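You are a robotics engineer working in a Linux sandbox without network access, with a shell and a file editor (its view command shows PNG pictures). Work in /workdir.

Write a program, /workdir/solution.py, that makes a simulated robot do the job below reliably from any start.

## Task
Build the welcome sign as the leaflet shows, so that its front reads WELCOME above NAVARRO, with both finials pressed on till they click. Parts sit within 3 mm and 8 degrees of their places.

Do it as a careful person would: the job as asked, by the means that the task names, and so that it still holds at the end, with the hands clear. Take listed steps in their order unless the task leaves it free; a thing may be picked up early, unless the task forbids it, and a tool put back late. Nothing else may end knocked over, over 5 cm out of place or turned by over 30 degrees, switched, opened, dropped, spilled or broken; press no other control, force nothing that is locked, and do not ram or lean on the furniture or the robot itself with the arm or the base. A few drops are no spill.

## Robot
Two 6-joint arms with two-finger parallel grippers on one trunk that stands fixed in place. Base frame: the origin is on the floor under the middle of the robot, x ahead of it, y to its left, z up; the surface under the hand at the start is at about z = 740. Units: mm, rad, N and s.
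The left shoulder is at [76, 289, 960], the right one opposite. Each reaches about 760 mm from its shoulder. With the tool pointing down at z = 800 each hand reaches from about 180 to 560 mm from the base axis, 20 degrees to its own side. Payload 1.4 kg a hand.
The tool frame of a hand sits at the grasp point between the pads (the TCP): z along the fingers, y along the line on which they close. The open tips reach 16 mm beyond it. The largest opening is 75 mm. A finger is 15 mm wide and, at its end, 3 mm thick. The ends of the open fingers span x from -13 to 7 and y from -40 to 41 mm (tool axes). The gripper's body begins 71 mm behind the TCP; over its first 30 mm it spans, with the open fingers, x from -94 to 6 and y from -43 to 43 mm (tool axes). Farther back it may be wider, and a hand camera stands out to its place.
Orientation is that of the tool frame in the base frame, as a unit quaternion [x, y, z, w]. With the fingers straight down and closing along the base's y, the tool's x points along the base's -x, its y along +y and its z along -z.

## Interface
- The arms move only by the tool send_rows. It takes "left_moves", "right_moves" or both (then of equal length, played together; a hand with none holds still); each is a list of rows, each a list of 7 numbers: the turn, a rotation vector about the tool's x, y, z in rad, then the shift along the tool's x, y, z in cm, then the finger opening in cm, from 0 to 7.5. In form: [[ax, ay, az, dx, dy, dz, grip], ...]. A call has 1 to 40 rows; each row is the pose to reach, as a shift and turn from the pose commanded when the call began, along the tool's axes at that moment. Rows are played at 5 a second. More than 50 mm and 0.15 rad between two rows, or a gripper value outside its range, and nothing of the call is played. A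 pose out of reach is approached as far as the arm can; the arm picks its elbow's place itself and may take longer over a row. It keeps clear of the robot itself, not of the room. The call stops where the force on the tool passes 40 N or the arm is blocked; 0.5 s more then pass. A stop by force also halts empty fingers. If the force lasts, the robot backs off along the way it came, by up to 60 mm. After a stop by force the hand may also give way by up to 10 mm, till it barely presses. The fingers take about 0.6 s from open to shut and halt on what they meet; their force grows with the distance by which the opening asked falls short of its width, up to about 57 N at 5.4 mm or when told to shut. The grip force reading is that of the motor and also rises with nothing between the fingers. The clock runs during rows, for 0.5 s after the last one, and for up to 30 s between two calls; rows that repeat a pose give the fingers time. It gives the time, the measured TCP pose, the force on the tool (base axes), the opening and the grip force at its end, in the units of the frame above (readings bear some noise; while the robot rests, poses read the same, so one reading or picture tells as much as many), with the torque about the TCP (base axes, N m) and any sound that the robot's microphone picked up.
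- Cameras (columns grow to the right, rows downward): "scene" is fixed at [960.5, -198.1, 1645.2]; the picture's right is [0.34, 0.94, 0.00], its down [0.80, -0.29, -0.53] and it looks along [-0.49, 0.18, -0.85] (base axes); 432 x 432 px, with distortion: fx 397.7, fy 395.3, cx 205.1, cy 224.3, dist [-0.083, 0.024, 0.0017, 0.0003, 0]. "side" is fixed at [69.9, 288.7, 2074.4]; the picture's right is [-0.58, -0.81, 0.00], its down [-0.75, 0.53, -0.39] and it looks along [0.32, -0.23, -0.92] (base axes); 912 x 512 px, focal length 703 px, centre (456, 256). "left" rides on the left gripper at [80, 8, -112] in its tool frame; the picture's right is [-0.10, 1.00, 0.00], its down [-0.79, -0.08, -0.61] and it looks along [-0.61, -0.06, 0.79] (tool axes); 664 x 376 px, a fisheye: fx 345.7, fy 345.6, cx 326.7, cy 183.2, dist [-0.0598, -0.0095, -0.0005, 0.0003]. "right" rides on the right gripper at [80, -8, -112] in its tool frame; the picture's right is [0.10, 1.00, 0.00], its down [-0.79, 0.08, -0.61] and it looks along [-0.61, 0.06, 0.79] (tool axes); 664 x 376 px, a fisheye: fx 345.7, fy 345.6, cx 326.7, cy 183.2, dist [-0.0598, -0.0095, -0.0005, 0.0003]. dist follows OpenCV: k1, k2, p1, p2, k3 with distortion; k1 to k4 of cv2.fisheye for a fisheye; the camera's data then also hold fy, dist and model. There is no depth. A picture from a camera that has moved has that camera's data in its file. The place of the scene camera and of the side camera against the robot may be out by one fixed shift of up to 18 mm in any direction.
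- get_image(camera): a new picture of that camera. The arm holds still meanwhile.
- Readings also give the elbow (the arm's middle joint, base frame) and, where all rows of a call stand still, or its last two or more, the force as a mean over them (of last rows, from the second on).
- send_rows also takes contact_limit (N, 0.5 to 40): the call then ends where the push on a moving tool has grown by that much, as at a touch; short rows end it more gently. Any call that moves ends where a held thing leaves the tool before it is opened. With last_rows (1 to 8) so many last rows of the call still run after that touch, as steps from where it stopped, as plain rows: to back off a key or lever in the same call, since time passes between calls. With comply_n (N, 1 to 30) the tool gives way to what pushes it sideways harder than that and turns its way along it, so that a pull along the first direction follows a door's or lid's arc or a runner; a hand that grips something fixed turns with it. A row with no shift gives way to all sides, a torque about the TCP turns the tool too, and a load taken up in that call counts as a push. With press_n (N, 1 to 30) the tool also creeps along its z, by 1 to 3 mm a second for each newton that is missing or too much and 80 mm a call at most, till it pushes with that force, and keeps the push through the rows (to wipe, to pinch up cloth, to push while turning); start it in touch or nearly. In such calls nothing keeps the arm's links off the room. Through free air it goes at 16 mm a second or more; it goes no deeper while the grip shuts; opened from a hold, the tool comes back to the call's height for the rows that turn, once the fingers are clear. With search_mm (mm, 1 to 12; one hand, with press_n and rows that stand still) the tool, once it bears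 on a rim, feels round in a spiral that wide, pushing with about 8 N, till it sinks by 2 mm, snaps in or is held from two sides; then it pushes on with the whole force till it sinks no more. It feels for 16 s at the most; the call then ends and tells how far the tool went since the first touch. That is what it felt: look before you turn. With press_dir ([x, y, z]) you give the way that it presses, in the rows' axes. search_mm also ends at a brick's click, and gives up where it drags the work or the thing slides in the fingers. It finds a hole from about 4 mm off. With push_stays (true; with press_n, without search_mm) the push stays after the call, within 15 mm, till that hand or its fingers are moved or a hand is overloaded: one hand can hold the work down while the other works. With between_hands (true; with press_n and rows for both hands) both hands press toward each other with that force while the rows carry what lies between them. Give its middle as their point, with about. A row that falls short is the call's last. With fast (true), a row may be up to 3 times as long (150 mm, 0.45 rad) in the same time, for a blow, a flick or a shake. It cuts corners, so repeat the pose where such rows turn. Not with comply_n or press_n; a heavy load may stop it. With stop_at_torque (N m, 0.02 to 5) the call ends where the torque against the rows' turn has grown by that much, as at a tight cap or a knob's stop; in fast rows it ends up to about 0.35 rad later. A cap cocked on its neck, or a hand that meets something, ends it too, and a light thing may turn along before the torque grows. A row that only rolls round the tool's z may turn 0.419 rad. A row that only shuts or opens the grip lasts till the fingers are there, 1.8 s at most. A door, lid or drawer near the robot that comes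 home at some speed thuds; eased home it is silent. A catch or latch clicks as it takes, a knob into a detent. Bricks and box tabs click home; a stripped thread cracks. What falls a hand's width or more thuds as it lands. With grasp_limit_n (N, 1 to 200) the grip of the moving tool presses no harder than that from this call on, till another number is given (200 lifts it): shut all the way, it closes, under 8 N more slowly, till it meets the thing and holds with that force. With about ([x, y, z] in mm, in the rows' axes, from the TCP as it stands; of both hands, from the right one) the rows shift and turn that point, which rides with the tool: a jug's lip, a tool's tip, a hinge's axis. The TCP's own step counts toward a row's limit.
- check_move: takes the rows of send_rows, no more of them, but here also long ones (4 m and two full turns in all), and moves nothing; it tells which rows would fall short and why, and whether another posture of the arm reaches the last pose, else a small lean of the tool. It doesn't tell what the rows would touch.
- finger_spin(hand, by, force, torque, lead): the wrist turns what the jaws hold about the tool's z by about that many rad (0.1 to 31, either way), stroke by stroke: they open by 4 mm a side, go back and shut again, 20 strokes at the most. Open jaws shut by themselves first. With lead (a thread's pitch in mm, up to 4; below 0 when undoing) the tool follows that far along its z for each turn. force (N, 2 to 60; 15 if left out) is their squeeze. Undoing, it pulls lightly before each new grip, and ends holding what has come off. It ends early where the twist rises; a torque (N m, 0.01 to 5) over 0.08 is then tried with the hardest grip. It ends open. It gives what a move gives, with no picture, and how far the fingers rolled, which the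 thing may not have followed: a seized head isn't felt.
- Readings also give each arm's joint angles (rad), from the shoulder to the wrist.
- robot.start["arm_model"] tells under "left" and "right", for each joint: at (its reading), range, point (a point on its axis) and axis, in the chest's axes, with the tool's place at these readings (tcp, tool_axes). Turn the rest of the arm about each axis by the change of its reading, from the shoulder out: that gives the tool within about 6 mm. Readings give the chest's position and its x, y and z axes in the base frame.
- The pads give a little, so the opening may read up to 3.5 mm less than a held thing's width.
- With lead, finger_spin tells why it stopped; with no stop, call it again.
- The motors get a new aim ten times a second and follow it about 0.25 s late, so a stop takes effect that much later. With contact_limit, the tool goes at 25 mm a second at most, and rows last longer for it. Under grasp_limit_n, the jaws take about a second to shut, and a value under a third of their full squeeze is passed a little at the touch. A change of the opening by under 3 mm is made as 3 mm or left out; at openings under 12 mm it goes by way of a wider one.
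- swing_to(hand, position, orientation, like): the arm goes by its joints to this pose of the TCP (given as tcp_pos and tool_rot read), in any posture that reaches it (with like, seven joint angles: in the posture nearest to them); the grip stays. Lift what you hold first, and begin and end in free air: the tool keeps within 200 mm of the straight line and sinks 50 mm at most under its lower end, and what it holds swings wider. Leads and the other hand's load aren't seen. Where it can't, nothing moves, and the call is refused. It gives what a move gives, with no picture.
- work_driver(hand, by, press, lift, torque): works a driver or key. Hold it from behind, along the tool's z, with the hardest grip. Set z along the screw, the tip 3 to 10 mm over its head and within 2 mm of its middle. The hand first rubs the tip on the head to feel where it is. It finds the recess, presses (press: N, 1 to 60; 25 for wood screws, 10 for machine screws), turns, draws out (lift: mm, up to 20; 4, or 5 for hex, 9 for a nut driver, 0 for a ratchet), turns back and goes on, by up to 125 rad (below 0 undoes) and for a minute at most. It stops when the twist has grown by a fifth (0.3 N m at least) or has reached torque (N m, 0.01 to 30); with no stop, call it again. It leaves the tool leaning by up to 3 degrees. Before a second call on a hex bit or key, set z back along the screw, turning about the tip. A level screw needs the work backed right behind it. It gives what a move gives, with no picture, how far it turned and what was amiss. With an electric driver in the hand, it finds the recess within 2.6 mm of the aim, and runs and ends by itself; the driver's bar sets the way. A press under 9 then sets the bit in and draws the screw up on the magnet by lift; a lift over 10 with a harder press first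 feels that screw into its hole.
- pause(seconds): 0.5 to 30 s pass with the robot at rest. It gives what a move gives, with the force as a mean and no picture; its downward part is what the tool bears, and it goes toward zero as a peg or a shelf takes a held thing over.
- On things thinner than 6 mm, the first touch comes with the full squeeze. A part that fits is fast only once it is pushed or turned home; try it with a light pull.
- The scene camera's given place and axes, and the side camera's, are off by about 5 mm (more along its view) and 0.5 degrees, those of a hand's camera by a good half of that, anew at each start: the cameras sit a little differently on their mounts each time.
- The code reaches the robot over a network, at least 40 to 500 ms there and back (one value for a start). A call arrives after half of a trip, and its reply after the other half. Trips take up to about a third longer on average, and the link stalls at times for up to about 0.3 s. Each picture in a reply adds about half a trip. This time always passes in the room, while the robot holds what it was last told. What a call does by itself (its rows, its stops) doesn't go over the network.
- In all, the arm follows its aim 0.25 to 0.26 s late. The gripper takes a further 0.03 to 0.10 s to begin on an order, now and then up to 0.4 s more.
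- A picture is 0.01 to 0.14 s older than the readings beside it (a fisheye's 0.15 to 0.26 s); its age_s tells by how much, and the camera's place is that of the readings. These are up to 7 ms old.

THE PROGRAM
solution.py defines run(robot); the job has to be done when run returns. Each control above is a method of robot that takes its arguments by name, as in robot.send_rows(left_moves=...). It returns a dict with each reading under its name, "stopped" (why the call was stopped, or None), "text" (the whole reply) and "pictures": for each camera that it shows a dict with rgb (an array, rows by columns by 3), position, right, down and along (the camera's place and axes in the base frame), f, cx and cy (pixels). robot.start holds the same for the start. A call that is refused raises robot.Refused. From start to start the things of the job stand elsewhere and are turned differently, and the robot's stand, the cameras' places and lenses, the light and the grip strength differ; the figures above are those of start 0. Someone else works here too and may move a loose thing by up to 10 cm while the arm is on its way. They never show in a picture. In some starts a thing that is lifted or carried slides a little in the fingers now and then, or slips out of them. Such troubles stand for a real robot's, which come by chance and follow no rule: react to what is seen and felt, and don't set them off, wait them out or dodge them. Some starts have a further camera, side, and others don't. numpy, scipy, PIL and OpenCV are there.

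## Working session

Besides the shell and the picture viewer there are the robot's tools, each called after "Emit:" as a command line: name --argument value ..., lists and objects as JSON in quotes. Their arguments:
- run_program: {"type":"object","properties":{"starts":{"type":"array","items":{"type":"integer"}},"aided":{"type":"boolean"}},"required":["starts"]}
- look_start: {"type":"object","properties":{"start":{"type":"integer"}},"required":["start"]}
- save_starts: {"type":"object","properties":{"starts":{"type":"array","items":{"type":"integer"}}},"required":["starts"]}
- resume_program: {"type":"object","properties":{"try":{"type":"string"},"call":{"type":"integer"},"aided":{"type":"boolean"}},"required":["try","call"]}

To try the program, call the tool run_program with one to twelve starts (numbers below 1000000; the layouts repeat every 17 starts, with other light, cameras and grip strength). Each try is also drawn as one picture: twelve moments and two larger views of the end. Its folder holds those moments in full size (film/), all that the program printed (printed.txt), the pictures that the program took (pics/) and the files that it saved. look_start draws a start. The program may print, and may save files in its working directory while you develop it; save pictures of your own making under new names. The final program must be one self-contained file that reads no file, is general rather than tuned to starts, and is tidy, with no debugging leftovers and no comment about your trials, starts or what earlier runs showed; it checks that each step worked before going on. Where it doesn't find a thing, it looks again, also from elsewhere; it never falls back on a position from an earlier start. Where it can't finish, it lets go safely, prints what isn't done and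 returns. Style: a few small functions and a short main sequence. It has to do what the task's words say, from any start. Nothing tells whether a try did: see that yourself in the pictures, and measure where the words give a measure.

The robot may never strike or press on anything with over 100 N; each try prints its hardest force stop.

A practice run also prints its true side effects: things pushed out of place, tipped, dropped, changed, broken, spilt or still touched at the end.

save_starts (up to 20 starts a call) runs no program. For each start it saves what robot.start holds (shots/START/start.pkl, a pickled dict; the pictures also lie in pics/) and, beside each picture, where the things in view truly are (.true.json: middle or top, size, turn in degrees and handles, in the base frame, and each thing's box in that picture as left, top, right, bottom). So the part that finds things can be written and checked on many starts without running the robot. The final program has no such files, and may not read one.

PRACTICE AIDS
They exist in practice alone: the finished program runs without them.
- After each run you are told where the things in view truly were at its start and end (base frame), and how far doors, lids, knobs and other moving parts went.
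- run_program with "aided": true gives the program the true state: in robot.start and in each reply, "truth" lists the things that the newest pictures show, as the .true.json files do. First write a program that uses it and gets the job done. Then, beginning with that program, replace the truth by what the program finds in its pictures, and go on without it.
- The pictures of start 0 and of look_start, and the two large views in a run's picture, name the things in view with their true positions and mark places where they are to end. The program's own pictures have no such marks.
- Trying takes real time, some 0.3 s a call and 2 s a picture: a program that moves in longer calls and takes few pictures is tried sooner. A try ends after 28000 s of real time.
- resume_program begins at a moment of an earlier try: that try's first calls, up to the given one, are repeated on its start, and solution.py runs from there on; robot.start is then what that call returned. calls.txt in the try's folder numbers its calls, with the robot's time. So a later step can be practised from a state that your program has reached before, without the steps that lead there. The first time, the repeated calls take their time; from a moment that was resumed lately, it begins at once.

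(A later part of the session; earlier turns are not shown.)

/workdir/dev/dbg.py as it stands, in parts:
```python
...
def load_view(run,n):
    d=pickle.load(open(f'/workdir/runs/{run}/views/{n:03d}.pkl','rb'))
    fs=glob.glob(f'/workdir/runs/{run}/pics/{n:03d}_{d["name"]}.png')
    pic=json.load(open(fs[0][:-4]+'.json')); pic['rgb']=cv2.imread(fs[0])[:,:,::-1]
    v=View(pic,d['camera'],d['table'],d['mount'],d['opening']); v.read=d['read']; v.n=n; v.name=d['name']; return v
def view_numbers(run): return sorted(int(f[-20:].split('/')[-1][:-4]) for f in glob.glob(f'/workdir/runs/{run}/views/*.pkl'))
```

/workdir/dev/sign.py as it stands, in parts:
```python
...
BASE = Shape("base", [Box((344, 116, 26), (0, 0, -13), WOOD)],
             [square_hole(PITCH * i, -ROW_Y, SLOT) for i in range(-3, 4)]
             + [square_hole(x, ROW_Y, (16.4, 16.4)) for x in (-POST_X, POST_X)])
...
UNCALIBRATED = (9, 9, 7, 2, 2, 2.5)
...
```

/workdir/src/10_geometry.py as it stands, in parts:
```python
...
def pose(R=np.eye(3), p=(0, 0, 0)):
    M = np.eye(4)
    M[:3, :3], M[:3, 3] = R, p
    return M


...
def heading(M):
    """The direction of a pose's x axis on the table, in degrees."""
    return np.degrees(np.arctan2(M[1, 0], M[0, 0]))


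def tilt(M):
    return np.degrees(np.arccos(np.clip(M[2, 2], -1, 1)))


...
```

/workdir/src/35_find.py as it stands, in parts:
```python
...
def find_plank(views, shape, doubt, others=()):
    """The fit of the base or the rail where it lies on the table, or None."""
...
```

```bash
cd /workdir; cat src/10_geometry.py src/20_parts.py
```

```text
"""Builds the welcome sign: WELCOME on the rail above NAVARRO on the base.

The arms first calibrate themselves on the sign's base. Every part is then found by fitting
its edges in the hand cameras, before it is taken, while it is held and after it is let go.
Lengths are in mm, poses are 4 x 4 matrices in the robot's base frame.
"""
import itertools

import cv2
import numpy as np
from scipy.optimize import least_squares
from scipy.spatial.transform import Rotation

TABLE = 740.0


class Trouble(Exception):
    """A step did not work out."""


def log(*words):
    pass


# ---------------------------------------------------------------- poses

def pose(R=np.eye(3), p=(0, 0, 0)):
    M = np.eye(4)
    M[:3, :3], M[:3, 3] = R, p
    return M


def shift(x=0.0, y=0.0, z=0.0):
    return pose(p=(x, y, z))


def turn(x=0.0, y=0.0, z=0.0):
    """A turn given as a rotation vector in degrees."""
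    return pose(cv2.Rodrigues(np.radians([x, y, z]))[0])


def nudge(step):
    """The pose for a shift (mm) and a rotation vector (degrees)."""
    return shift(*step[:3]) @ turn(*step[3:6])


def step_of(M):
    return np.r_[M[:3, 3], Rotation.from_matrix(M[:3, :3]).as_rotvec(degrees=True)]


def inv(M):
    return np.linalg.inv(M)


def apply(M, points):
    return np.asarray(points, float) @ M[:3, :3].T + M[:3, 3]


def unit(v):
    return v / np.maximum(np.linalg.norm(v, axis=-1, keepdims=True), 1e-9)


def heading(M):
    """The direction of a pose's x axis on the table, in degrees."""
    return np.degrees(np.arctan2(M[1, 0], M[0, 0]))


def tilt(M):
    return np.degrees(np.arccos(np.clip(M[2, 2], -1, 1)))


def blend(A, B, t):
    """The pose a share t of the straight way from A to B."""
    spin = step_of(inv(A) @ B)[3:] * t
    return pose((A @ turn(*spin))[:3, :3], A[:3, 3] + (B[:3, 3] - A[:3, 3]) * t)


def aim(position, yaw=0.0, lean=0.0):
    """A tool pose that points down and leans outward, toward the direction yaw."""
    return shift(*position) @ turn(z=yaw) @ turn(y=180 - lean)


def ramp(x, low, high):
    return np.clip((x - low) / (high - low), 0, 1)


# ---------------------------------------------------------------- kinematics

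UPPER_ARM, FOREARM, FOREARM_BEND = 264.0, np.hypot(245, 60), np.degrees(np.arctan2(60, 245))
WRIST, REACH, CRANK = 74.0, 166.2, 44.0
JOINT_LOW = np.array([-110, -85, FOREARM_BEND + 14, -86, -85, -115])
JOINT_HIGH = np.array([110, 115, 170, 86, 85, 115])


def forward(side, q):
    """The tool pose for joint angles in degrees; side is 1 for the left arm, -1 for the right."""
    return (shift(60, 300 * side, 960) @ turn(z=q[0]) @ shift(20) @ turn(y=q[1]) @ shift(z=UPPER_ARM)
            @ turn(y=q[2] - 90) @ shift(245, 0, 60) @ turn(y=q[3]) @ shift(WRIST) @ turn(z=q[4])
            @ turn(x=q[5]) @ shift(REACH, 0, -CRANK) @ turn(y=90))


def inverse(side, M):
    """Joint angles for tool poses (one or many); a pose too far away gives a stretched arm."""
    x, y, z, p = (M[..., :3, i] for i in range(4))
    wx, wy, wz = np.moveaxis(p - REACH * z - CRANK * x - [60, 300 * side, 960], -1, 0)
    swing = np.arctan2(wy, wx)
    out = np.stack([np.cos(swing), np.sin(swing), 0 * swing], -1)
    across = np.cross([0, 0, 1], out)
    yaw = np.arcsin(np.clip((z * across).sum(-1), -1, 1))
    pitch = np.arctan2(-z[..., 2], (z * out).sum(-1))
    up = out * np.sin(pitch)[..., None] + np.cos(pitch)[..., None] * [0, 0, 1]
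    roll = np.arctan2((y * up).sum(-1), -(x * up).sum(-1))
    r, h = np.hypot(wx, wy) - 20 - WRIST * np.cos(pitch), wz + WRIST * np.sin(pitch)
    bend = np.arccos(np.clip((r * r + h * h - UPPER_ARM ** 2 - FOREARM ** 2) / (2 * UPPER_ARM * FOREARM), -1, 1))
    lift = np.arctan2(r, h) - np.arctan2(FOREARM * np.sin(bend), UPPER_ARM + FOREARM * np.cos(bend))
    elbow = bend + np.radians(FOREARM_BEND)
    return np.degrees(np.stack([swing, lift, elbow, pitch - lift - elbow + np.pi / 2, yaw, roll], -1))


# ---------------------------------------------------------------- the parts

OUTLINE, CREASE, HOLE = range(3)
COLOURS = WHITE, WOOD, PALE, BRASS, GREEN, BLACK = range(6)
PITCH, SLOT, SLOT_DEPTH, POST_X, ROW_Y = 38.0, (32.8, 16.8), 12.0, 150.0, 34.0
TENON, SHOULDER, POST_TOP, PIN = 16.0, 78.0, 118.0, 5.0
BALL, BALL_Z, COLLAR, COLLAR_Z = 13.0, 29.0, 11.0, 14.0
FINGER = ((16, -2, 3), (0, -15, 5.7), (-11, -22, 7.6), (-45, -45, 23), (-72, -70, 36))  # z, back edge's x, thickness


def edge_rows(points, along, inward, kind, colour):
    """Edge samples as rows: point, direction, way into the face beside it, kind, colour of that face."""
    rows = np.empty((len(points), 11))
    rows[:, :3], rows[:, 3:6], rows[:, 6:9], rows[:, 9], rows[:, 10] = points, along, inward, kind, colour
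    return rows


def line(a, b, inward, kind, colour, gap=3.0):
    a, b = np.array(a, float), np.array(b, float)
    length = np.linalg.norm(b - a)
    share = np.linspace(1.5 / length, 1 - 1.5 / length, int(np.clip(length / gap, 3, 45)))
    return edge_rows(a + share[:, None] * (b - a), (b - a) / length, inward, kind, colour)


def circle(count):
    angle = np.arange(count) * 2 * np.pi / count
    return np.c_[np.cos(angle), np.sin(angle), 0 * angle], np.c_[-np.sin(angle), np.cos(angle), 0 * angle]


class Box:
    def __init__(self, size, centre, colour):
        self.half, self.centre, self.colour = np.array(size) / 2, np.array(centre, float), colour

    def edges(self, eye):
        rows = []
        for (i, j), si, sj in itertools.product(((0, 1), (0, 2), (1, 2)), (-1, 1), (-1, 1)):
            one, other, along = np.eye(3)[i] * si, np.eye(3)[j] * sj, np.eye(3)[3 - i - j] * self.half
            middle = self.centre + (one + other) * self.half
            facing = unit(eye - middle) @ np.c_[one, other]
            if facing.max() > 0 and not 0 < facing.min() < 0.08:
                inward = -other if facing[0] > facing[1] else -one
                rows.append(line(middle - along, middle + along, inward, int(facing.min() > 0), self.colour))
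        return np.vstack(rows)


class Rod:
    """A cylinder along z."""

    def __init__(self, radius, low, high, colour):
        self.radius, self.low, self.high, self.colour = radius, low, high, colour
        self.half = np.array([0.85 * radius, 0.85 * radius, (high - low) / 2])
        self.centre = np.array([0, 0, (low + high) / 2])

    def edges(self, eye):
        out, along = circle(20)
        facing = unit(eye - out * self.radius - self.centre)
        near = (facing * out).sum(1)
        rows = []
        for z, up in ((self.low, -1), (self.high, 1)):
            cap_seen = (eye[2] - z) * up > 0
            keep = (near < -0.2) if cap_seen else (near > 0.2)
            inward = -out[keep] if cap_seen else [0, 0, -up]
            rows.append(edge_rows(out[keep] * self.radius + [0, 0, z], along[keep], inward, OUTLINE, self.colour))
        spread = np.arccos(min(self.radius / max(np.hypot(*eye[:2]), 1e-6), 1))
        for angle in np.arctan2(eye[1], eye[0]) + np.array([-spread, spread]):
            rim = np.array([np.cos(angle), np.sin(angle), 0]) * self.radius
            rows.append(line(rim + [0, 0, self.low], rim + [0, 0, self.high], -unit(rim), OUTLINE, self.colour, 2))
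        return np.vstack(rows)


class Ball:
    def __init__(self, radius, z, colour):
        self.radius, self.colour = radius, colour
        self.half, self.centre = np.full(3, 0.72 * radius), np.array([0, 0, z])

    def edges(self, eye):
        way = unit(eye - self.centre)
        first = unit(np.cross(way, [0.3, 0.5, 0.8]))
        out, along = (v @ np.array([first, np.cross(way, first), way]) for v in circle(36))
        return edge_rows(self.centre + out * self.radius, along, -out, OUTLINE, self.colour)


def square_hole(x, y, size):
    corners = np.array([(-1, -1, 0), (1, -1, 0), (1, 1, 0), (-1, 1, 0)]) * [*size, 0] / 2 + [x, y, 0]
    return np.vstack([line(a, b, unit((a + b) / 2 - [x, y, 0]), HOLE, WOOD)
                      for a, b in zip(corners, np.roll(corners, -1, 0))])


def round_hole(x, radius):
    out, along = circle(16)
    return edge_rows(out * radius + [x, 0, 0], along, out, HOLE, WOOD)


class Shape:
    """A part's solids and the holes in its top. x runs along the rows, y to the sign's back, z up."""

    def __init__(self, name, solids, holes=()):
        self.name, self.solids, self.holes = name, solids, list(holes)

    def edges(self, eye):
        return np.vstack([solid.edges(eye) for solid in self.solids] + (self.holes if eye[2] > 0 else []))


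class Fingers:
    """The outer edges and the ends of the wide open fingers, in the tool frame."""
    solids = []

    def edges(self, eye):
        rows = []
        for s in (-1, 1):
            end, knee, root = np.array([(6.5, 40.5, 15), (6.7, 45, -11.3), (7.1, 50.8, -26)]) * [1, s, 1]
            rows += [line(end, knee, [0, -s, 0], OUTLINE, BLACK, 1.5), line(knee, root, [0, -s, 0], OUTLINE, BLACK, 1.5),
                     edge_rows(np.tile([6.5, 38.3 * s, 16], (4, 1)), [0, 1, 0], [0, 0, -1], OUTLINE, BLACK)]
        return np.vstack(rows)


BASE = Shape("base", [Box((344, 116, 26), (0, 0, -13), WOOD)],
             [square_hole(PITCH * i, -ROW_Y, SLOT) for i in range(-3, 4)]
             + [square_hole(x, ROW_Y, (16.4, 16.4)) for x in (-POST_X, POST_X)])
RAIL = Shape("rail", [Box((344, 32, 22), (0, 0, -11), WOOD)],
             [square_hole(PITCH * i, 0, SLOT) for i in range(-3, 4)] + [round_hole(x, 5.5) for x in (-POST_X, POST_X)])
BLOCK = Shape("letter", [Box((32, 16, 46), (0, 0, 23), WHITE)])
POST = Shape("post", [Box((24, 24, SHOULDER - TENON), (0, 0, (SHOULDER + TENON) / 2), WOOD),
                      Box((15.6, 15.6, TENON), (0, 0, TENON / 2), WOOD), Rod(PIN, SHOULDER, POST_TOP, PALE)])
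FINIAL = Shape("finial", [Ball(BALL, BALL_Z, BRASS), Rod(COLLAR, 0, COLLAR_Z, BRASS)])


class Part:
    def __init__(self, shape, where, letter=""):
        self.shape, self.pose, self.letter = shape, where, letter

    def __str__(self):
        return f"{self.shape.name} {self.letter}".strip()


def blocked(points, eye, parts):
    """Which of the points are hidden from the eye by these parts."""
    hidden = np.zeros(len(points), bool)
    for part in parts:
        into = inv(part.pose)
        start, way = apply(into, eye), (points - eye) @ into[:3, :3].T + 1e-9
        for solid in part.shape.solids:
            ends = (solid.centre - start + np.array([[[-1]], [[1]]]) * (solid.half - 0.3)) / way
            enter, leave = ends.min(0).max(1), ends.max(0).min(1)
            hidden |= (enter < leave) & (enter < 1) & (leave > 0)
    return hidden
```

```bash
cd /workdir; cat src/30_vision.py src/35_find.py
```

```text
# ---------------------------------------------------------------- pictures

def hand_hulls(opening):
    """Convex pieces, as points in the tool frame, that cover the gripper as its own camera sees it."""
    hulls = [list(itertools.product((-94, 9), np.linspace(-62, 62, 9), (-70, -105)))]
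    for s in (-1, 1):
        rings = [[(x, s * (opening / 2 + y), z) for x in (back, 7) for y in (0, thick)] for z, back, thick in FINGER]
        hulls += [a + b for a, b in zip(rings, rings[1:])]
    return [np.array(hull, float) for hull in hulls]


def table_colour(rgb):
    """The colour of the green table in a camera's picture."""
    smooth = cv2.GaussianBlur(rgb.astype(np.float32), (0, 0), 2) + 1
    red, green = smooth[..., 0], smooth[..., 1]
    lit = green > 50
    greenest = np.percentile((red / green)[lit], 15)
    return np.median(smooth[lit & (red / green < greenest + 0.06)], axis=0)


class View:
    """A hand camera's picture, with the camera's pose and maps of the colours in it."""

    def __init__(self, picture, camera, table, mount, opening):
        self.focal = np.array([picture["f"], picture["fy"]])
        self.middle, self.bend = np.array([picture["cx"], picture["cy"]]), np.array(picture["dist"])
        self.camera, self.tool = camera, camera @ inv(mount)
        self.image = picture["rgb"].astype(np.float32) * np.float32([0.81, 1, 0.835] / table)
        red, green, blue = cv2.split(cv2.GaussianBlur(self.image, (0, 0), 0.8) + 0.06)
        warm, cold = np.log(red / green), np.log(blue / green)
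        neutral = ramp(warm, -0.13, -0.07) * ramp(warm, 0.16, 0.10) * ramp(cold, -0.3, -0.2)
        brass = ramp(cold, -0.42, -0.55) * ramp(warm, 0.5, 0.4) * ramp(warm, -0.1, 0.0)
        self.colours = np.float32([neutral, ramp(warm, 0.15, 0.27), ramp(warm, 0.0, 0.08) * ramp(cold, -0.1, -0.2),
                                   brass, ramp(warm, -0.07, -0.13) * (1 - brass), ramp(green, 0.75, 0.55)])
        self.lens = self.lens_mask()
        self.clear = self.lens.copy()
        for hull in hand_hulls(opening):
            corners = cv2.convexHull(np.int32(self.project(apply(self.tool, hull)).round()))
            cv2.fillConvexPoly(self.clear, corners, 0)
        self.clear = cv2.erode(self.clear, np.ones((3, 3)))

    def lens_mask(self):
        """Where the fisheye's circle holds a picture."""
        inside = np.zeros(self.image.shape[:2], np.float32)
        cv2.circle(inside, tuple(int(c) for c in self.middle), int(0.93 * self.focal[0]), 1, -1)
        inside[:4], inside[-4:], inside[:, :4], inside[:, -4:] = 0, 0, 0, 0
        return inside

    @property
    def eye(self):
        return self.camera[:3, 3]

    def project(self, points):
        x, y, z = np.moveaxis((points - self.eye) @ self.camera[:3, :3], -1, 0)
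        radius = np.hypot(x, y) + 1e-9
        angle = np.minimum(np.arctan2(radius, z), 1.45)
        scale = angle * np.polyval([*self.bend[::-1], 1], angle * angle) / radius
        return np.stack([x * scale, y * scale], -1) * self.focal + self.middle

    def pixels_at(self, height):
        """Where the places of the table's map, raised by a height, lie in the picture."""
        coarse = self.project(plane(shift(z=TABLE + height), MAP_X[::2] + CELL / 2, MAP_Y[::2] + CELL / 2))
        return cv2.resize(np.float32(coarse), (len(MAP_X), len(MAP_Y)))


def sample(image, pixels, smooth=cv2.INTER_LINEAR):
    """The image's values at pixels, given as an array of shape (n, m, 2)."""
    return cv2.remap(image, np.float32(pixels), None, smooth)


def plane(M, xs, ys):
    """The grid of points xs by ys in a pose's x-y plane."""
    return apply(M, np.stack([*np.meshgrid(xs, ys), np.zeros((len(ys), len(xs)))], -1))


# ---------------------------------------------------------------- fitting a shape's edges

STEP = 0.5
RESTING = (6, 6, 0.8, 0.4, 0.4, 6)


class Scan:
    """How strongly a view shows an edge along the normal of each visible edge sample of a shape."""

    def __init__(self, view, shape, where, others, reach):
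        rows = shape.edges(apply(inv(where), view.eye))
        points = apply(where, rows[:, :3])
        pixels = view.project(points)
        clear = view.lens if isinstance(shape, Fingers) else view.clear
        seen = (sample(clear, pixels[None])[0] > 0.99) & ~blocked(points, view.eye, [Part(shape, where), *others])
        rows, self.points, self.pixels = rows[seen], points[seen], pixels[seen]
        self.count = len(rows)
        if not self.count:
            return
        along, inward = (view.project(self.points + 0.1 * rows[:, i:i + 3] @ where[:3, :3].T) - self.pixels for i in (3, 6))
        along = unit(along)
        self.normals = along[:, ::-1] * [1, -1]
        self.normals *= np.where((self.normals * inward).sum(1) > 0, -1, 1)[:, None]
        self.offsets = np.arange(-reach - 3, reach + 3.01, STEP)
        across = self.pixels[:, None] + self.offsets[:, None] * self.normals[:, None]
        profile = sum(sample(view.image, across + k * along[:, None], cv2.INTER_CUBIC) for k in (-1, 0, 1)) / 3
        inside = np.zeros(across.shape[:2], np.float32)
        for colour in np.unique(rows[:, 10]).astype(int):
            inside[rows[:, 10] == colour] = sample(view.colours[colour], across[rows[:, 10] == colour])
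        drop = profile[:, 4:-8] - profile[:, 8:-4]
        self.slope = np.where(rows[:, 9:10] == HOLE, np.maximum(drop[..., 0], 0), np.linalg.norm(drop, axis=-1))
        fitting = np.maximum(inside[:, :-12], inside[:, 2:-10])
        fitting = np.where(rows[:, 9:10] == CREASE, np.minimum(fitting, inside[:, 10:-2]), fitting)
        level = np.minimum(profile[:, 4:-8].max(-1), profile[:, 8:-4].max(-1))
        self.strength = fitting * self.slope / (self.slope + 0.04 + 0.08 * level)
        self.offsets = self.offsets[6:-6]
        arms = self.points - apply(where, middle_of(shape))
        moves = [np.eye(3)[i] for i in range(3)] + [np.radians(np.cross(np.eye(3)[i], arms)) for i in range(3)]
        self.gain = np.stack([((view.project(self.points + 0.1 * m) - self.pixels) * self.normals).sum(1) * 10
                              for m in moves], 1)

    def peaks(self):
        """Each sample's best edge: its offset in pixels and its strength."""
        before, at, after = self.slope[:, :-2], self.slope[:, 1:-1], self.slope[:, 2:]
        worth = self.strength[:, 1:-1] * ((at >= before) & (at > after))
        best = (worth * np.exp(-0.7 * (self.offsets[1:-1] / self.offsets[-1]) ** 2)).argmax(1)
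        i = np.arange(self.count)
        a, b, c = before[i, best], at[i, best], after[i, best]
        finer = np.clip(0.5 * (a - c) / np.minimum(a - 2 * b + c, -1e-9), -1, 1)
        return self.offsets[best + 1] + finer * STEP, worth[i, best]


def middle_of(shape):
    return shape.solids[0].centre if shape.solids else np.zeros(3)


def moved(where, shape, step):
    """The pose after a step along and about the base frame's axes through the shape's middle."""
    middle = apply(where, middle_of(shape))
    return shift(*middle) @ nudge(step) @ shift(*-middle) @ where


class Fit:
    """The pose at which a shape's edges lie best on those in the views.

    doubt holds the standard deviations of the guess, along and about the given axes. share tells
    how many of the visible edge samples were met, and count how many there are.
    """

    def __init__(self, views, shape, guess, doubt, others=(), axes=np.eye(3), search=True):
        self.shape, self.others, self.pose = shape, others, guess
        self.views = views
        self.spread = np.kron(np.eye(2), axes) * np.array(doubt, float)
        self.state, self.share, self.count = np.zeros(6), 0.0, 0
        if search:
            self.search(guess)
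        for reach in (3.5, 2.5, 2.0):
            self.refine(guess, reach)

    def scans(self, reach):
        return [s for s in (Scan(v, self.shape, self.pose, self.others, reach) for v in self.views) if s.count]

    def search(self, guess):
        """Tries many poses within the doubt, ever closer around the best ones."""
        dice = np.random.default_rng(0)
        for width, reach in ((1.0, 24), (0.4, 10)):
            scans = self.scans(reach)
            if not scans:
                return
            gain = np.vstack([s.gain for s in scans]) @ self.spread
            strength = np.vstack([s.strength for s in scans])
            tries = dice.normal(size=(700, 6)) * width
            for blur in (3, 2, 1.5, 1):
                soft = np.pad(cv2.GaussianBlur(np.float32(strength), (13, 1), blur), ((0, 0), (1, 1)))
                column = np.clip(np.rint((tries @ gain.T + reach) / STEP).astype(int) + 1, 0, soft.shape[1] - 1)
                worth = soft[np.arange(len(soft)), column].mean(1) - 0.004 * ((self.state + tries) ** 2).sum(1)
                best = tries[np.argsort(-worth)[:14]]
                tries = np.vstack([best, np.repeat(best, 28, 0) + dice.normal(size=(392, 6)) * 0.1 * width * blur])
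            self.state = self.state + best[0]
            self.pose = moved(guess, self.shape, self.spread @ self.state)

    def refine(self, guess, reach):
        scans = self.scans(reach)
        self.count = sum(s.count for s in scans)
        if not scans:
            return
        gain = np.vstack([s.gain for s in scans]) @ self.spread
        offset, strength = np.hstack([s.peaks() for s in scans])
        change = np.zeros(6)
        for width in np.geomspace(reach / 2, reach / 4, 5):
            weight = ramp(strength, 0.15, 0.6) / (1 + ((offset - gain @ change) / width) ** 2) ** 2
            self.weights = gain.T @ (gain * weight[:, None]) + np.eye(6)
            change = np.linalg.solve(self.weights, gain.T @ (weight * offset) - self.state)
        self.state = self.state + change
        self.pose = moved(guess, self.shape, self.spread @ self.state)
        self.met = (strength > 0.3) & (np.abs(offset - gain @ change) < 0.8)
        self.share = self.met.mean()

    def good(self, share=0.55, count=25):
        return self.share >= share and self.count >= count
# ---------------------------------------------------------------- finding parts on the table

CELL = 2.0
MAP_X, MAP_Y = np.arange(132, 900, CELL), np.arange(-680, 680, CELL)


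def column_map(views, colour, heights):
    """For each place on the table, how many of the views show this colour at all the heights above it."""
    total, seen = np.zeros((2, len(MAP_Y), len(MAP_X)), np.float32)
    for view in views:
        pixels = [view.pixels_at(height) for height in heights]
        clear = np.min([sample(view.clear, p) for p in pixels], axis=0)
        near = ramp(np.hypot(*np.meshgrid(MAP_X - view.eye[0], MAP_Y - view.eye[1])), 650, 350)
        total += clear * near * np.min([sample(view.colours[colour], p) for p in pixels], axis=0)
        seen += clear * near
    return np.float32((total + 0.003) / (seen + 0.01))


def footprints(chart, size, yaws, least):
    """Poses on the table where the chart shows a rectangle of this size, the clearest first."""
    radius = int(np.hypot(*size) / 2 / CELL) + 4
    x, y = np.meshgrid(*[np.arange(-radius, radius + 1) * CELL] * 2)
    scores = []
    for yaw in np.radians(yaws):
        beyond = np.maximum(np.abs(x * np.cos(yaw) + y * np.sin(yaw)) - size[0] / 2,
                            np.abs(y * np.cos(yaw) - x * np.sin(yaw)) - size[1] / 2)
        inside, ring = ramp(beyond, 0.5, -1.5), (beyond > 1) & (beyond < 6)
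        scores.append(cv2.filter2D(chart, -1, np.float32(inside / inside.sum() - 0.8 * ring / ring.sum())))
    best, which = np.max(scores, axis=0), np.argmax(scores, axis=0)
    rows, columns = np.nonzero((best > least) & (best == cv2.dilate(best, np.ones((7, 7)))))
    order = np.argsort(-best[rows, columns])
    return [shift(MAP_X[c], MAP_Y[r], TABLE) @ turn(z=yaws[which[r, c]]) for r, c in zip(rows[order], columns[order])]


def find_plank(views, shape, doubt, others=()):
    """The fit of the base or the rail where it lies on the table, or None."""
    size = shape.solids[0].half * 2
    chart = column_map(views, WOOD, [size[2]])
    yaws = np.arange(-140, -39, 3) if shape is BASE else np.arange(-180, 0, 3)
    fits = [Fit(views, shape, spot @ shift(z=size[2]), doubt, others)
            for spot in footprints(chart, size, yaws, 0.25)[:4]]
    return max((f for f in fits if f.good(0.5, 120)), key=lambda f: f.share * f.count, default=None)
```

```bash
cd /workdir; cat src/40_arm.py; cat solution.py; cat dev/harness.py dev/dbg.py dev/mont.py dev/build.sh
```

```text
# ---------------------------------------------------------------- the arms

OPEN = 75.0
ERROR_DOUBT = np.array([2.5] * 6 + [0.4, 0.4] + [2, 2, 2] + [1, 1, 1, 0.4, 0.4, 0.4])


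def camera_of(picture):
    axes = np.array([picture["right"], picture["down"], picture["along"]]).T
    return pose(Rotation.from_matrix(axes).as_matrix(), picture["position"])


class Arm:
    """One arm with its camera. All its poses are true ones, corrected by the calibration."""

    def __init__(self, robot, name, side):
        self.robot, self.name, self.side = robot, name, side
        self.error = np.zeros(len(ERROR_DOUBT))
        self.note(robot.start)
        picture = robot.start["pictures"][name]
        self.given_mount = self.mount = inv(self.read) @ camera_of(picture)
        self.table = table_colour(picture["rgb"])
        self.command, self.command_known, self.grip = self.read, False, OPEN

    def note(self, reply):
        self.reply = reply
        self.read = pose(Rotation.from_quat(reply[self.name + "_tool_rot"]).as_matrix(), reply[self.name + "_tcp_pos"])
        self.opening = reply[self.name + "_gripper_width"]
        self.force = np.array(reply[self.name + "_ft_force"])

    @staticmethod
    def joint_error(q, error):
        """Offsets of the joints and their sag under the arm's weight."""
        return error[:6] + [0, error[6] * np.sin(np.radians(q[1])), 0, error[7] * np.sin(np.radians(q[1:4].sum())), 0, 0]

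    def corrected(self, read, error):
        q = inverse(self.side, read)
        true = forward(self.side, q + self.joint_error(q, error)) @ inv(forward(self.side, q)) @ read
        return shift(*error[8:11]) @ true @ nudge(error[11:])

    def as_read(self, goal):
        """What to command so that the tool gets to the goal, or as near as the joints allow."""
        q = inverse(self.side, shift(*-self.error[8:11]) @ goal @ inv(nudge(self.error[11:])))
        return forward(self.side, np.clip(q - self.joint_error(q, self.error), JOINT_LOW - 1.5, JOINT_HIGH + 1.5))

    def leeway(self, goals):
        """Degrees that the nearest joint has left to its limit; below 0 a goal is out of reach."""
        q = inverse(self.side, goals) - self.error[:6]
        return np.minimum(q - JOINT_LOW, JOINT_HIGH - q).min(-1)

    @property
    def tool(self):
        return self.corrected(self.read, self.error)

    @property
    def aimed(self):
        return self.corrected(self.command, self.error)

    def look(self):
        picture = self.robot.get_image(camera=self.name)["pictures"][self.name]
        read = camera_of(picture) @ inv(self.given_mount)
        view = View(picture, self.corrected(read, self.error) @ self.mount, self.table, self.mount, self.opening)
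        view.read = read
        return view

    def rows(self, commands, grips):
        steps = [step_of(inv(self.command) @ command) for command in commands]
        return [[*np.radians(s[3:]).tolist(), *(s[:3] / 10).tolist(), float(grip) / 10] for s, grip in zip(steps, grips)]

    def play(self, commands, grips=None, **options):
        """Plays commanded poses, one a row; False if a call was stopped on the way."""
        grips = [self.grip] * len(commands) if grips is None else grips
        for first in range(0, len(commands), 40):
            some, self.grip = commands[first:first + 40], grips[first:first + 40][-1]
            self.note(self.robot.send_rows(**{self.name + "_moves": self.rows(some, grips[first:first + 40])}, **options))
            self.command = some[-1]
            if self.reply["stopped"] or "press_n" in options:
                self.command, self.command_known = self.read, False
            if self.reply["stopped"]:
                return False
        return True

    def path(self, goals, pace):
        """Commanded poses through the goals, at most pace mm apart, easing in and out at each."""
        commands, start = [], self.aimed
        for goal in goals:
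            step = step_of(inv(start) @ goal)
            count = int(1.5 * max(np.linalg.norm(step[:3]) / pace, np.linalg.norm(step[3:]) / min(pace / 3, 6.5))) + 1
            shares = np.arange(1, count + 1) / count
            commands += [self.as_read(blend(start, goal, t * t * (3 - 2 * t))) for t in shares]
            start = goal
        return in_small_steps(self.command, commands) + commands[-1:]

    def move(self, *goals, pace=40.0, grip=None, **options):
        self.grip = self.grip if grip is None else grip
        return self.play(self.path(goals, pace), **options)

    def set_grip(self, opening, rows=4, **options):
        self.grip = opening
        return self.play([self.command] * rows, **options)

    def resync(self):
        """Tells the arm, in free air, where to stand, so that its commanded pose is known again."""
        if not self.command_known:
            self.note(self.robot.swing_to(hand=self.name, position=self.command[:3, 3].tolist(),
                                          orientation=Rotation.from_matrix(self.command[:3, :3]).as_quat().tolist()))
            self.command_known = not self.reply["stopped"]


def in_small_steps(start, commands):
    """The commands with rows put in wherever a step would be too long for one."""
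    rows = []
    for command in commands:
        step = step_of(inv(start) @ command)
        count = int(max(np.linalg.norm(step[:3]) / 46, np.linalg.norm(step[3:]) / 7.5)) + 1
        rows += [blend(start, command, (i + 1) / count) for i in range(count)]
        start = command
    return rows


# ---------------------------------------------------------------- calibration

UNCALIBRATED = (9, 9, 7, 2, 2, 2.5)
HIGH = 935.0


def looking_at(arm, point, yaw, lean, distance):
    """The tool pose from which the camera sees the point clear of the fingers."""
    tool = aim((0, 0, 0), yaw, lean)
    return shift(*(point - apply(tool @ arm.mount, np.array([0, -0.25, 0.97]) * distance))) @ tool


def park(arm):
    """Takes the hand up and aside, out of the other's way."""
    arm.move(shift(z=max(HIGH - arm.aimed[2, 3], 0)) @ arm.aimed, aim((290, 400 * arm.side, HIGH + 15), 0, 5))
    arm.resync()


def first_sight_of_base(arm):
    for x, y, yaw, lean in ((330, 110, -10, 8), (270, 60, -10, 0), (400, 160, -25, 12), (330, 0, 0, 15)):
        arm.move(aim((x, y * arm.side, HIGH + 25), yaw * arm.side, lean))
        fit = find_plank([arm.look()], BASE, UNCALIBRATED)
        if fit:
            return fit.pose
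    raise Trouble("the sign's base was not found")


def calibration_views(arm):
    """Views of the base from many sides, each with the base's pose in it."""
    base, sights = first_sight_of_base(arm), []
    for yaw, lean, along in ((0, 0, 0), (25, 8, 60), (20, 28, 100), (-5, 38, 40), (-10, 18, -40), (-30, 35, -30),
                             (-35, 10, 30), (-65, 20, 30), (-90, 5, 40), (-60, 0, 0), (-20, 0, 70), (5, 15, 90)):
        point = np.r_[base[:2, 3], TABLE + 26] + [0, along * arm.side, 0]
        goals = [looking_at(arm, point, yaw * arm.side, lean, distance) for distance in range(230, 470, 20)]
        goals = [g for g in goals if g[2, 3] > HIGH - 25 and arm.leeway(g) > 2 and g[1, 3] * arm.side > -70]
        if goals:
            arm.move(goals[0])
            view = arm.look()
            fit = Fit([view], BASE, base, UNCALIBRATED)
            fit = fit if fit.good(0.7, 150) else find_plank([view], BASE, UNCALIBRATED)
            if fit and fit.good(0.6, 150):
                sights.append((view, fit.pose))
    park(arm)
    return sights


def calibrate_mount(arm, views):
    """Finds where the camera sits against the fingers."""
    fits = [(view, Fit([view], Fingers(), view.tool, (4, 4, 4, 0, 0, 0))) for view in views]
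    shifts = [(inv(view.tool) @ fit.pose)[:3, 3] for view, fit in fits if fit.good(0.6)]
    if shifts:
        arm.mount = shift(*-np.median(shifts, axis=0)) @ arm.mount


def calibrate(arms):
    """Finds the errors of both arms' joints and returns the pose of the base."""
    for _ in range(3):
        sights = [calibration_views(arm) for arm in arms]
        if min(map(len, sights)) < 5:
            continue
        for arm, seen in zip(arms, sights):
            calibrate_mount(arm, [view for view, _ in seen])
        first = sights[0][0][1]
        doubt = np.r_[ERROR_DOUBT, ERROR_DOUBT]

        def base_at(x):
            return shift(x[-3], x[-2], TABLE + 26) @ turn(z=x[-1])

        def misfits(x):
            return np.array([step_of(inv(base_at(x) @ inv(base) @ view.camera @ inv(arm.mount)) @ arm.corrected(view.read, error))
                             for arm, seen, error in zip(arms, sights, np.split(x[:-3], 2)) for view, base in seen])

        x = np.r_[0 * doubt, first[:2, 3], heading(first)]
        for loss in ("linear", "soft_l1"):
            x = least_squares(lambda x: np.r_[(misfits(x) / [1, 1, 1, 0.2, 0.2, 0.2]).ravel(), x[:-3] / doubt],
                              x, loss=loss, f_scale=1.5, diff_step=None, x_scale=np.r_[doubt, 3, 3, 1], max_nfev=8).x
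        log("calibration", len(sights[0]), len(sights[1]), np.median(np.abs(misfits(x)), 0), np.abs(misfits(x)).max(0), x)
        if np.percentile(np.linalg.norm(misfits(x)[:, :3], axis=1), 80) < 3:
            arms[0].error, arms[1].error = np.split(x[:-3], 2)
            return base_at(x)
    raise Trouble("the arms could not be calibrated on the sign's base")
import sys; sys.path.insert(0,'/workdir/dev')
from harness import *
def run(robot):
    w=setup(robot); t=time.time()
    arms=[Arm(w,'left',1),Arm(w,'right',-1)]
    for a in arms: a.resync(); park(a)
    base=calibrate(arms); log('base',base,time.time()-t,[step_of(a.given_mount@inv(a.mount))[:3] for a in arms])
    save('cal',(arms,base))
    views=[]
    for a in arms:
        for x,y,yaw,lean in ((200,300,0,-10),(270,430,10,0),(400,420,5,5),(500,400,0,20),(500,240,0,20),(390,200,0,5),(270,130,-10,-5)):
            g=aim((x,y*a.side,HIGH),yaw*a.side,lean); log(a.leeway(g)); a.move(g); views.append(a.look())
        park(a)
    save('surv',(arms,base))
"development wrapper: logging, call counting, saved views"
import sys; sys.path.insert(0,'/workdir/dev')
from dbg import *
import os
class Wrap:
    def __init__(s,robot,n=0): s._r=robot; s.start=robot.start; s.Refused=robot.Refused; s.n=n; s.t=0; s.truth=robot.start.get('truth')
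    def __getstate__(s): return {'n':s.n}
    def __getattr__(s,name):
        if name.startswith('_'): raise AttributeError(name)
        def f(**kw):
            s.n+=1
            try: r=getattr(s._r,name)(**kw)
            except s.Refused as e: print(f'[{s.n}] REFUSED',name,e); raise
            s.t=r.get('t',s.t); s.truth=r.get('truth',s.truth)
            extra={k:v for k,v in r.items() if k not in KNOWN and 'allow a turn' not in k and 'mean force' not in k}
            if r['stopped'] or extra: print(f'[{s.n}] {name} stopped={r["stopped"]} {extra}')
            return r
        return f
KNOWN={'stopped','text','t','pictures','taken','truth','chest position','chest axes'}|{h+k for h in('left','right') for k in ('_tcp_pos','_tool_rot','_ft_force','_wrist_torque','_gripper_width','_finger_force','_joint angles','_elbow')}
W=None
def fmt(w):
    if isinstance(w,np.ndarray) and w.shape==(4,4): return f'{w[:3,3].round(1)}/{heading(w):.1f}/{tilt(w):.1f}'
    if isinstance(w,(float,np.floating)): return f'{w:.2f}'
    return str(w)
def log(*w): print(f'[{W.n} {W.t:.0f}s]',*map(fmt,w),flush=True)
def setup(robot,n=0):
    global W
    W=Wrap(robot,n); sign.log=log
    old=Arm.look; os.makedirs('views',exist_ok=True)
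    def look(arm):
        v=old(arm); v.n=W.n
        pickle.dump(dict(camera=v.camera,table=arm.table,mount=arm.mount,opening=arm.opening,name=arm.name,read=v.read),open(f'views/{W.n:03d}.pkl','wb')); return v
    Arm.look=look
    return W
def save(name,obj): pickle.dump((W.n,obj),open(f'{name}.pkl','wb')); log('saved',name)
def restore(path,robot):
    n,obj=pickle.load(open(path,'rb')); w=setup(robot,n); return w,obj
import sys; sys.path.insert(0,'/workdir/dev')
from sign import *
import sign, pickle, time
from mont import mont
np.set_printoptions(precision=2,suppress=True,linewidth=170)
def camera_of(pic): return pose(Rotation.from_matrix(np.array([pic['right'],pic['down'],pic['along']]).T).as_matrix(),pic['position'])
def show(view,parts=(),scale=1,crop=None,mask=False,others=None):
    im=(np.clip(view.image*0.5,0,1)**0.8*255).astype(np.uint8)
    if mask: im[view.clear<0.5]=im[view.clear<0.5]//2+np.uint8([0,0,90])
    im=cv2.resize(im,None,fx=scale,fy=scale,interpolation=cv2.INTER_CUBIC)
    for p in parts:
        s=Scan(view,p.shape,p.pose,[o for o in (parts if others is None else others) if o is not p],2)
        if not s.count: continue
        o,w=s.peaks()
        for u,a,b in zip(s.pixels,o,w):
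            c=(0,255,255) if abs(a)<0.8 and b>0.3 else (255,0,255)
            x,y=np.int32(((u+0.5)*scale-0.5).round())
            im[max(y,0):y+1+(scale>1),max(x,0):x+1+(scale>1)]=c
    if crop is not None:
        c,w,h=crop; u,v=np.int32(view.project(np.array(c,float))*scale)
        u=np.clip(u-w//2,0,im.shape[1]-w); v=np.clip(v-h//2,0,im.shape[0]-h); im=im[v:v+h,u:u+w]
    return np.ascontiguousarray(im[::-1,::-1])
import json,glob
def load_view(run,n):
    d=pickle.load(open(f'/workdir/runs/{run}/views/{n:03d}.pkl','rb'))
    fs=glob.glob(f'/workdir/runs/{run}/pics/{n:03d}_{d["name"]}.png')
    pic=json.load(open(fs[0][:-4]+'.json')); pic['rgb']=cv2.imread(fs[0])[:,:,::-1]
    v=View(pic,d['camera'],d['table'],d['mount'],d['opening']); v.read=d['read']; v.n=n; v.name=d['name']; return v
def view_numbers(run): return sorted(int(f[-20:].split('/')[-1][:-4]) for f in glob.glob(f'/workdir/runs/{run}/views/*.pkl'))
import cv2,numpy as np
def mont(ims,cols,path,labels=None,scale=1):
    h=max(i.shape[0] for i in ims); w=max(i.shape[1] for i in ims)
    out=[]
    for k,i in enumerate(ims):
        c=np.zeros((h,w,3),np.uint8); c[:i.shape[0],:i.shape[1]]=i[:,:,::-1] if i.ndim==3 else i[:,:,None]
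        if scale!=1: c=cv2.resize(c,None,fx=scale,fy=scale,interpolation=cv2.INTER_CUBIC if scale>1 else cv2.INTER_AREA)
        if labels is not None: cv2.putText(c,str(labels[k]),(4,16),0,0.55,(0,255,255),1,cv2.LINE_AA)
        out.append(c)
    while len(out)%cols: out.append(out[0]*0)
    cv2.imwrite(path,np.vstack([np.hstack(out[r:r+cols]) for r in range(0,len(out),cols)]))
#!/bin/bash
cd /workdir/src; python3 - <<'PY'
import glob
open('/workdir/dev/sign.py','w').write('\n\n'.join(open(f).read().strip('\n')+'\n' for f in sorted(glob.glob('[0-9]*.py'))))
PY
```

```bash
cd /workdir; sed -i 's/footprints(chart, size, yaws, 0.25)/footprints(chart, size[:2], yaws, 0.25)/' src/35_find.py; dev/build.sh; ls runs/005_start8 runs/005_start8/views runs/005_start8/pics; cat > dev/t6.py <<'E'
from dbg import *
for run in ('005_start8','005_start11'):
    n=view_numbers(run)[0]; v=load_view(run,n); t=time.time()
    f=find_plank([v],BASE,UNCALIBRATED); print(time.time()-t, f and (f.pose[:3,3],heading(f.pose),tilt(f.pose),f.share,f.count))
E
cd dev; python3 t6.py; ls ../start0 ../start0/pics
```

```text
runs/005_start8:
calls.txt
film
film.png
pics
printed.txt
solution.py
views

runs/005_start8/pics:
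000_left.json
000_left.png
000_right.json
000_right.png
000_scene.json
000_scene.png
000_side.json
000_side.png
007_left.json
007_left.png

runs/005_start8/views:
006.pkl
../start0:
pics

../start0/pics:
000_left.json
000_left.png
000_right.json
000_right.png
000_scene.json
000_scene.png
000_side.json
000_side.pngTraceback (most recent call last):
  File "/workdir/dev/t6.py", line 3, in <module>
    n=view_numbers(run)[0]; v=load_view(run,n); t=time.time()
                              ~~~~~~~~~^^^^^^^
  File "/workdir/dev/dbg.py", line 27, in load_view
    pic=json.load(open(fs[0][:-4]+'.json')); pic['rgb']=cv2.imread(fs[0])[:,:,::-1]
                       ~~^^^
IndexError: list index out of range
```

View /workdir/start0/pics/000_scene.png

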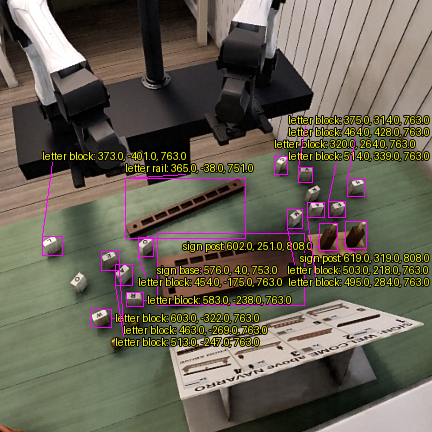

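```bash
cd /workdir; cat runs/005_start8/calls.txt; cat runs/005_start8/printed.txt; head -5 runs/004_start8/calls.txt; ls runs/004_start8/pics | head -20
```

```text
1 0.9 s swing_to
2 2.6 s send_rows
3 3.6 s swing_to
4 6.2 s send_rows
5 9.3 s send_rows
6 9.5 s get_image
Traceback (most recent call last):
  File "solution.py", line 7, in run
    base=calibrate(arms); log('base',base,time.time()-t,[step_of(a.given_mount@inv(a.mount))[:3] for a in arms])
  File "/workdir/dev/sign.py", line 685, in calibrate
    sights = [calibration_views(arm) for arm in arms]
              ~~~~~~~~~~~~~~~~~^^^^^
  File "/workdir/dev/sign.py", line 657, in calibration_views
    base, sights = first_sight_of_base(arm), []
                   ~~~~~~~~~~~~~~~~~~~^^^^^
  File "/workdir/dev/sign.py", line 649, in first_sight_of_base
    fit = find_plank([arm.look()], BASE, UNCALIBRATED)
  File "/workdir/dev/sign.py", line 505, in find_plank
    for spot in footprints(chart, size, yaws, 0.25)[:4]]
                ~~~~~~~~~~^^^^^^^^^^^^^^^^^^^^^^^^^
  File "/workdir/dev/sign.py", line 485, in footprints
    radius = int(np.hypot(*size) / 2 / CELL) + 4
                 ~~~~~~~~^^^^^^^
TypeError: return arrays must be of ArrayType
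1 1.3 s swing_to
2 2.5 s pause
3 3.9 s swing_to
4 5.1 s pause
5 5.4 s get_image
000_left.json
000_left.png
000_right.json
000_right.png
000_scene.json
000_scene.png
000_side.json
000_side.png
006_left.json
006_left.png
009_left.json
009_left.png
013_left.json
013_left.png
016_left.json
016_left.png
020_left.json
020_left.png
023_left.json
023_left.png
```

```bash
cd /workdir; sed -i 's/pics\/{n:03d}_/pics\/{n+1:03d}_/' dev/dbg.py; cd dev; python3 t6.py
```

```text
0.8229939937591553 (array([616.02,  42.79, 785.7 ]), np.float64(-78.91543192626897), np.float64(3.194047381035747), np.float64(0.896551724137931), 319)Traceback (most recent call last):
  File "/workdir/dev/t6.py", line 3, in <module>
    n=view_numbers(run)[0]; v=load_view(run,n); t=time.time()
                              ~~~~~~~~~^^^^^^^
  File "/workdir/dev/dbg.py", line 27, in load_view
    pic=json.load(open(fs[0][:-4]+'.json')); pic['rgb']=cv2.imread(fs[0])[:,:,::-1]
                       ~~^^^
IndexError: list index out of range
```

```bash
cd /workdir; ls runs/005_start11/pics runs/005_start11/views; cat runs/005_start11/calls.txt
```

```text
runs/005_start11/pics:
000_left.json
000_left.png
000_right.json
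000_right.png
000_scene.json
000_scene.png
000_side.json
000_side.png
008_left.json
008_left.png

runs/005_start11/views:
006.pkl
1 0.8 s swing_to
2 5.1 s send_rows
3 6.0 s swing_to
4 8.4 s send_rows
5 11.5 s send_rows
6 11.6 s get_image
```

```bash
cd /workdir; df -h . | tail -1; python3 - <<'E'
s=open('dev/dbg.py').read()
a=s.index("    fs=glob.glob(f'/workdir/runs/{run}/pics/{n+1"); b=s.index("    pic=json.load")
s=s[:a]+"""    ns=view_numbers(run); fs=sorted(glob.glob(f'/workdir/runs/{run}/pics/*_left.png')+glob.glob(f'/workdir/runs/{run}/pics/*_right.png'),key=lambda f:int(f.split('/')[-1].split('_')[0]))
    fs=[fs[ns.index(n)-len(ns)]]
"""+s[b:]
open('dev/dbg.py','w').write(s)
E
cd dev; python3 t6.py
```

```text
/dev/vda        252G  2.0G   80G   3% /
0.7434613704681396 (array([616.02,  42.79, 785.7 ]), np.float64(-78.91543192626897), np.float64(3.194047381035747), np.float64(0.896551724137931), 319)
0.742628812789917 (array([468.17, -70.81, 754.94]), np.float64(-90.0750531048982), np.float64(1.3330456184136086), np.float64(0.8019607843137255), 510)
```

Emit:
run_program --starts '[8,11]'

```text
start 8: the program crashed; ended at 114 s after 62 calls; force stops 0; side effects: none; picture: runs/006_start8/film.png
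truly, at the start (base frame, mm): sign base middle [602.0, 49.0, 753.0], turned -80.0 degrees; sign post middle [642.0, 396.0, 808.0], turned -94.0 degrees; sign post middle [638.0, 326.0, 808.0], turned -94.0 degrees; letter rail middle [446.0, 10.0, 751.0], turned -100.0 degrees; letter block middle [571.0, -325.0, 763.0], turned -126.0 degrees; letter block middle [548.0, 403.0, 763.0], turned -79.0 degrees; letter block middle [406.0, -228.0, 763.0], turned -62.0 degrees; letter block middle [489.0, 360.0, 763.0], turned -107.0 degrees; letter block middle [553.0, -198.0, 763.0], turned -122.0 degrees; letter block middle [532.0, 266.0, 763.0], turned -79.0 degrees; letter block middle [485.0, -226.0, 763.0], turned -126.0 degrees; letter block middle [438.0, 464.0, 763.0], turned -59.0 degrees; letter block middle [476.0, -301.0, 763.0], turned -78.0 degrees; letter block middle [434.0, 331.0, 763.0], turned -64.0 degrees; letter block middle [552.0, 342.0, 763.0], turned -92.0 degrees; letter block middle [615.0, -184.0, 763.0], turned -80.0 degrees
truly, at the end (base frame, mm): sign base middle [602.0, 49.0, 753.0], turned -80.0 degrees; sign post middle [642.0, 396.0, 808.0], turned -94.0 degrees; sign post middle [638.0, 326.0, 808.0], turned -94.0 degrees; letter rail middle [446.0, 10.0, 751.0], turned -100.0 degrees; letter block middle [571.0, -325.0, 763.0], turned -126.0 degrees; letter block middle [548.0, 403.0, 763.0], turned -79.0 degrees; letter block middle [406.0, -228.0, 763.0], turned -62.0 degrees; letter block middle [489.0, 360.0, 763.0], turned -107.0 degrees; letter block middle [553.0, -198.0, 763.0], turned -122.0 degrees; letter block middle [532.0, 266.0, 763.0], turned -79.0 degrees; letter block middle [485.0, -226.0, 763.0],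 turned -126.0 degrees; letter block middle [438.0, 464.0, 763.0], turned -59.0 degrees; letter block middle [476.0, -301.0, 763.0], turned -78.0 degrees; letter block middle [434.0, 331.0, 763.0], turned -64.0 degrees; letter block middle [552.0, 342.0, 763.0], turned -92.0 degrees; letter block middle [615.0, -184.0, 763.0], turned -80.0 degrees
Traceback (most recent call last):
  File "solution.py", line 7, in run
    base=calibrate(arms); log('base',base,time.time()-t,[step_of(a.given_mount@inv(a.mount))[:3] for a in arms])
  File "/workdir/dev/sign.py", line 708, in calibrate
    raise Trouble("the arms could not be calibrated on the sign's base")
sign.Trouble: the arms could not be calibrated on the sign's base

start 11: the program ran to its end; ended at 108 s after 72 calls; force stops 0; side effects: none; picture: runs/006_start11/film.png
truly, at the start (base frame, mm): sign base middle [474.0, -74.0, 753.0], turned -89.0 degrees; sign post middle [690.0, 257.0, 808.0], turned -101.0 degrees; sign post middle [676.0, 188.0, 808.0], turned -101.0 degrees; letter rail middle [331.0, -89.0, 751.0], turned -100.0 degrees; letter block middle [527.0, -355.0, 763.0], turned -67.0 degrees; letter block middle [347.0, 294.0, 763.0], turned -63.0 degrees; letter block middle [389.0, -457.0, 763.0], turned -109.0 degrees; letter block middle [396.0, 262.0, 763.0], turned -113.0 degrees; letter block middle [581.0, -193.0, 763.0], turned -110.0 degrees; letter block middle [571.0, 160.0, 763.0], turned -93.0 degrees; letter block middle [294.0, -297.0, 763.0], turned -68.0 degrees; letter block middle [475.0, 355.0, 763.0], turned -79.0 degrees; letter block middle [416.0, -403.0, 763.0], turned -119.0 degrees; letter block middle [353.0, 235.0, 763.0], turned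 -98.0 degrees; letter block middle [396.0, 133.0, 763.0], turned -117.0 degrees; letter block middle [430.0, -337.0, 763.0], turned -56.0 degrees
truly, at the end (base frame, mm): sign base middle [474.0, -74.0, 753.0], turned -89.0 degrees; sign post middle [690.0, 257.0, 808.0], turned -101.0 degrees; sign post middle [676.0, 188.0, 808.0], turned -101.0 degrees; letter rail middle [331.0, -89.0, 751.0], turned -100.0 degrees; letter block middle [527.0, -355.0, 763.0], turned -67.0 degrees; letter block middle [347.0, 294.0, 763.0], turned -63.0 degrees; letter block middle [389.0, -457.0, 763.0], turned -109.0 degrees; letter block middle [396.0, 262.0, 763.0], turned -113.0 degrees; letter block middle [581.0, -193.0, 763.0], turned -110.0 degrees; letter block middle [571.0, 160.0, 763.0], turned -93.0 degrees; letter block middle [294.0, -297.0, 763.0], turned -68.0 degrees; letter block middle [475.0, 355.0, 763.0], turned -79.0 degrees; letter block middle [416.0, -403.0, 763.0], turned -119.0 degrees; letter block middle [353.0, 235.0, 763.0], turned -98.0 degrees; letter block middle [396.0, 133.0, 763.0], turned -117.0 degrees; letter block middle [430.0, -337.0, 763.0], turned -56.0 degrees
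[42 68s] calibration 6 10 [0.65 0.37 0.58 0.06 0.06 0.12] [1.43 0.99 1.47 0.31 0.29 0.38] [ -2.2   -0.34   0.43  -1.77   0.66  -0.15  -0.01   0.12  -0.25   0.1    0.4   -0.43  -0.09  -0.4    0.09  -0.16   0.01  -2.62  -0.37   1.23   2.64   1.18   0.61  -0.07
   0.38   0.25  -0.1    0.63   0.97   0.7   -0.63   0.25  -0.19  -0.06 467.82 -88.44 -91.52]
[42 68s] base [467.8 -88.4 766. ]/-91.5/0.0 59.92 [array([ 1.85,  1.93, -2.38]), array([-4.19, -0.94,  3.94])]
[42 68s] saved cal
[42 68s] 11.03
[44 74s] 18.96
[46 76s] 17.68
[48 78s] 29.38
[50 80s] 30.75
[52 82s] 19.12
[54 84s] 14.04
[57 90s] 15.45
[59 92s] 23.37
[61 94s] 22.09
[63 96s] 33.79
[65 98s] 35.16
[67 100s] 23.54
[69 102s] 18.45
[72 108s] saved surv
```

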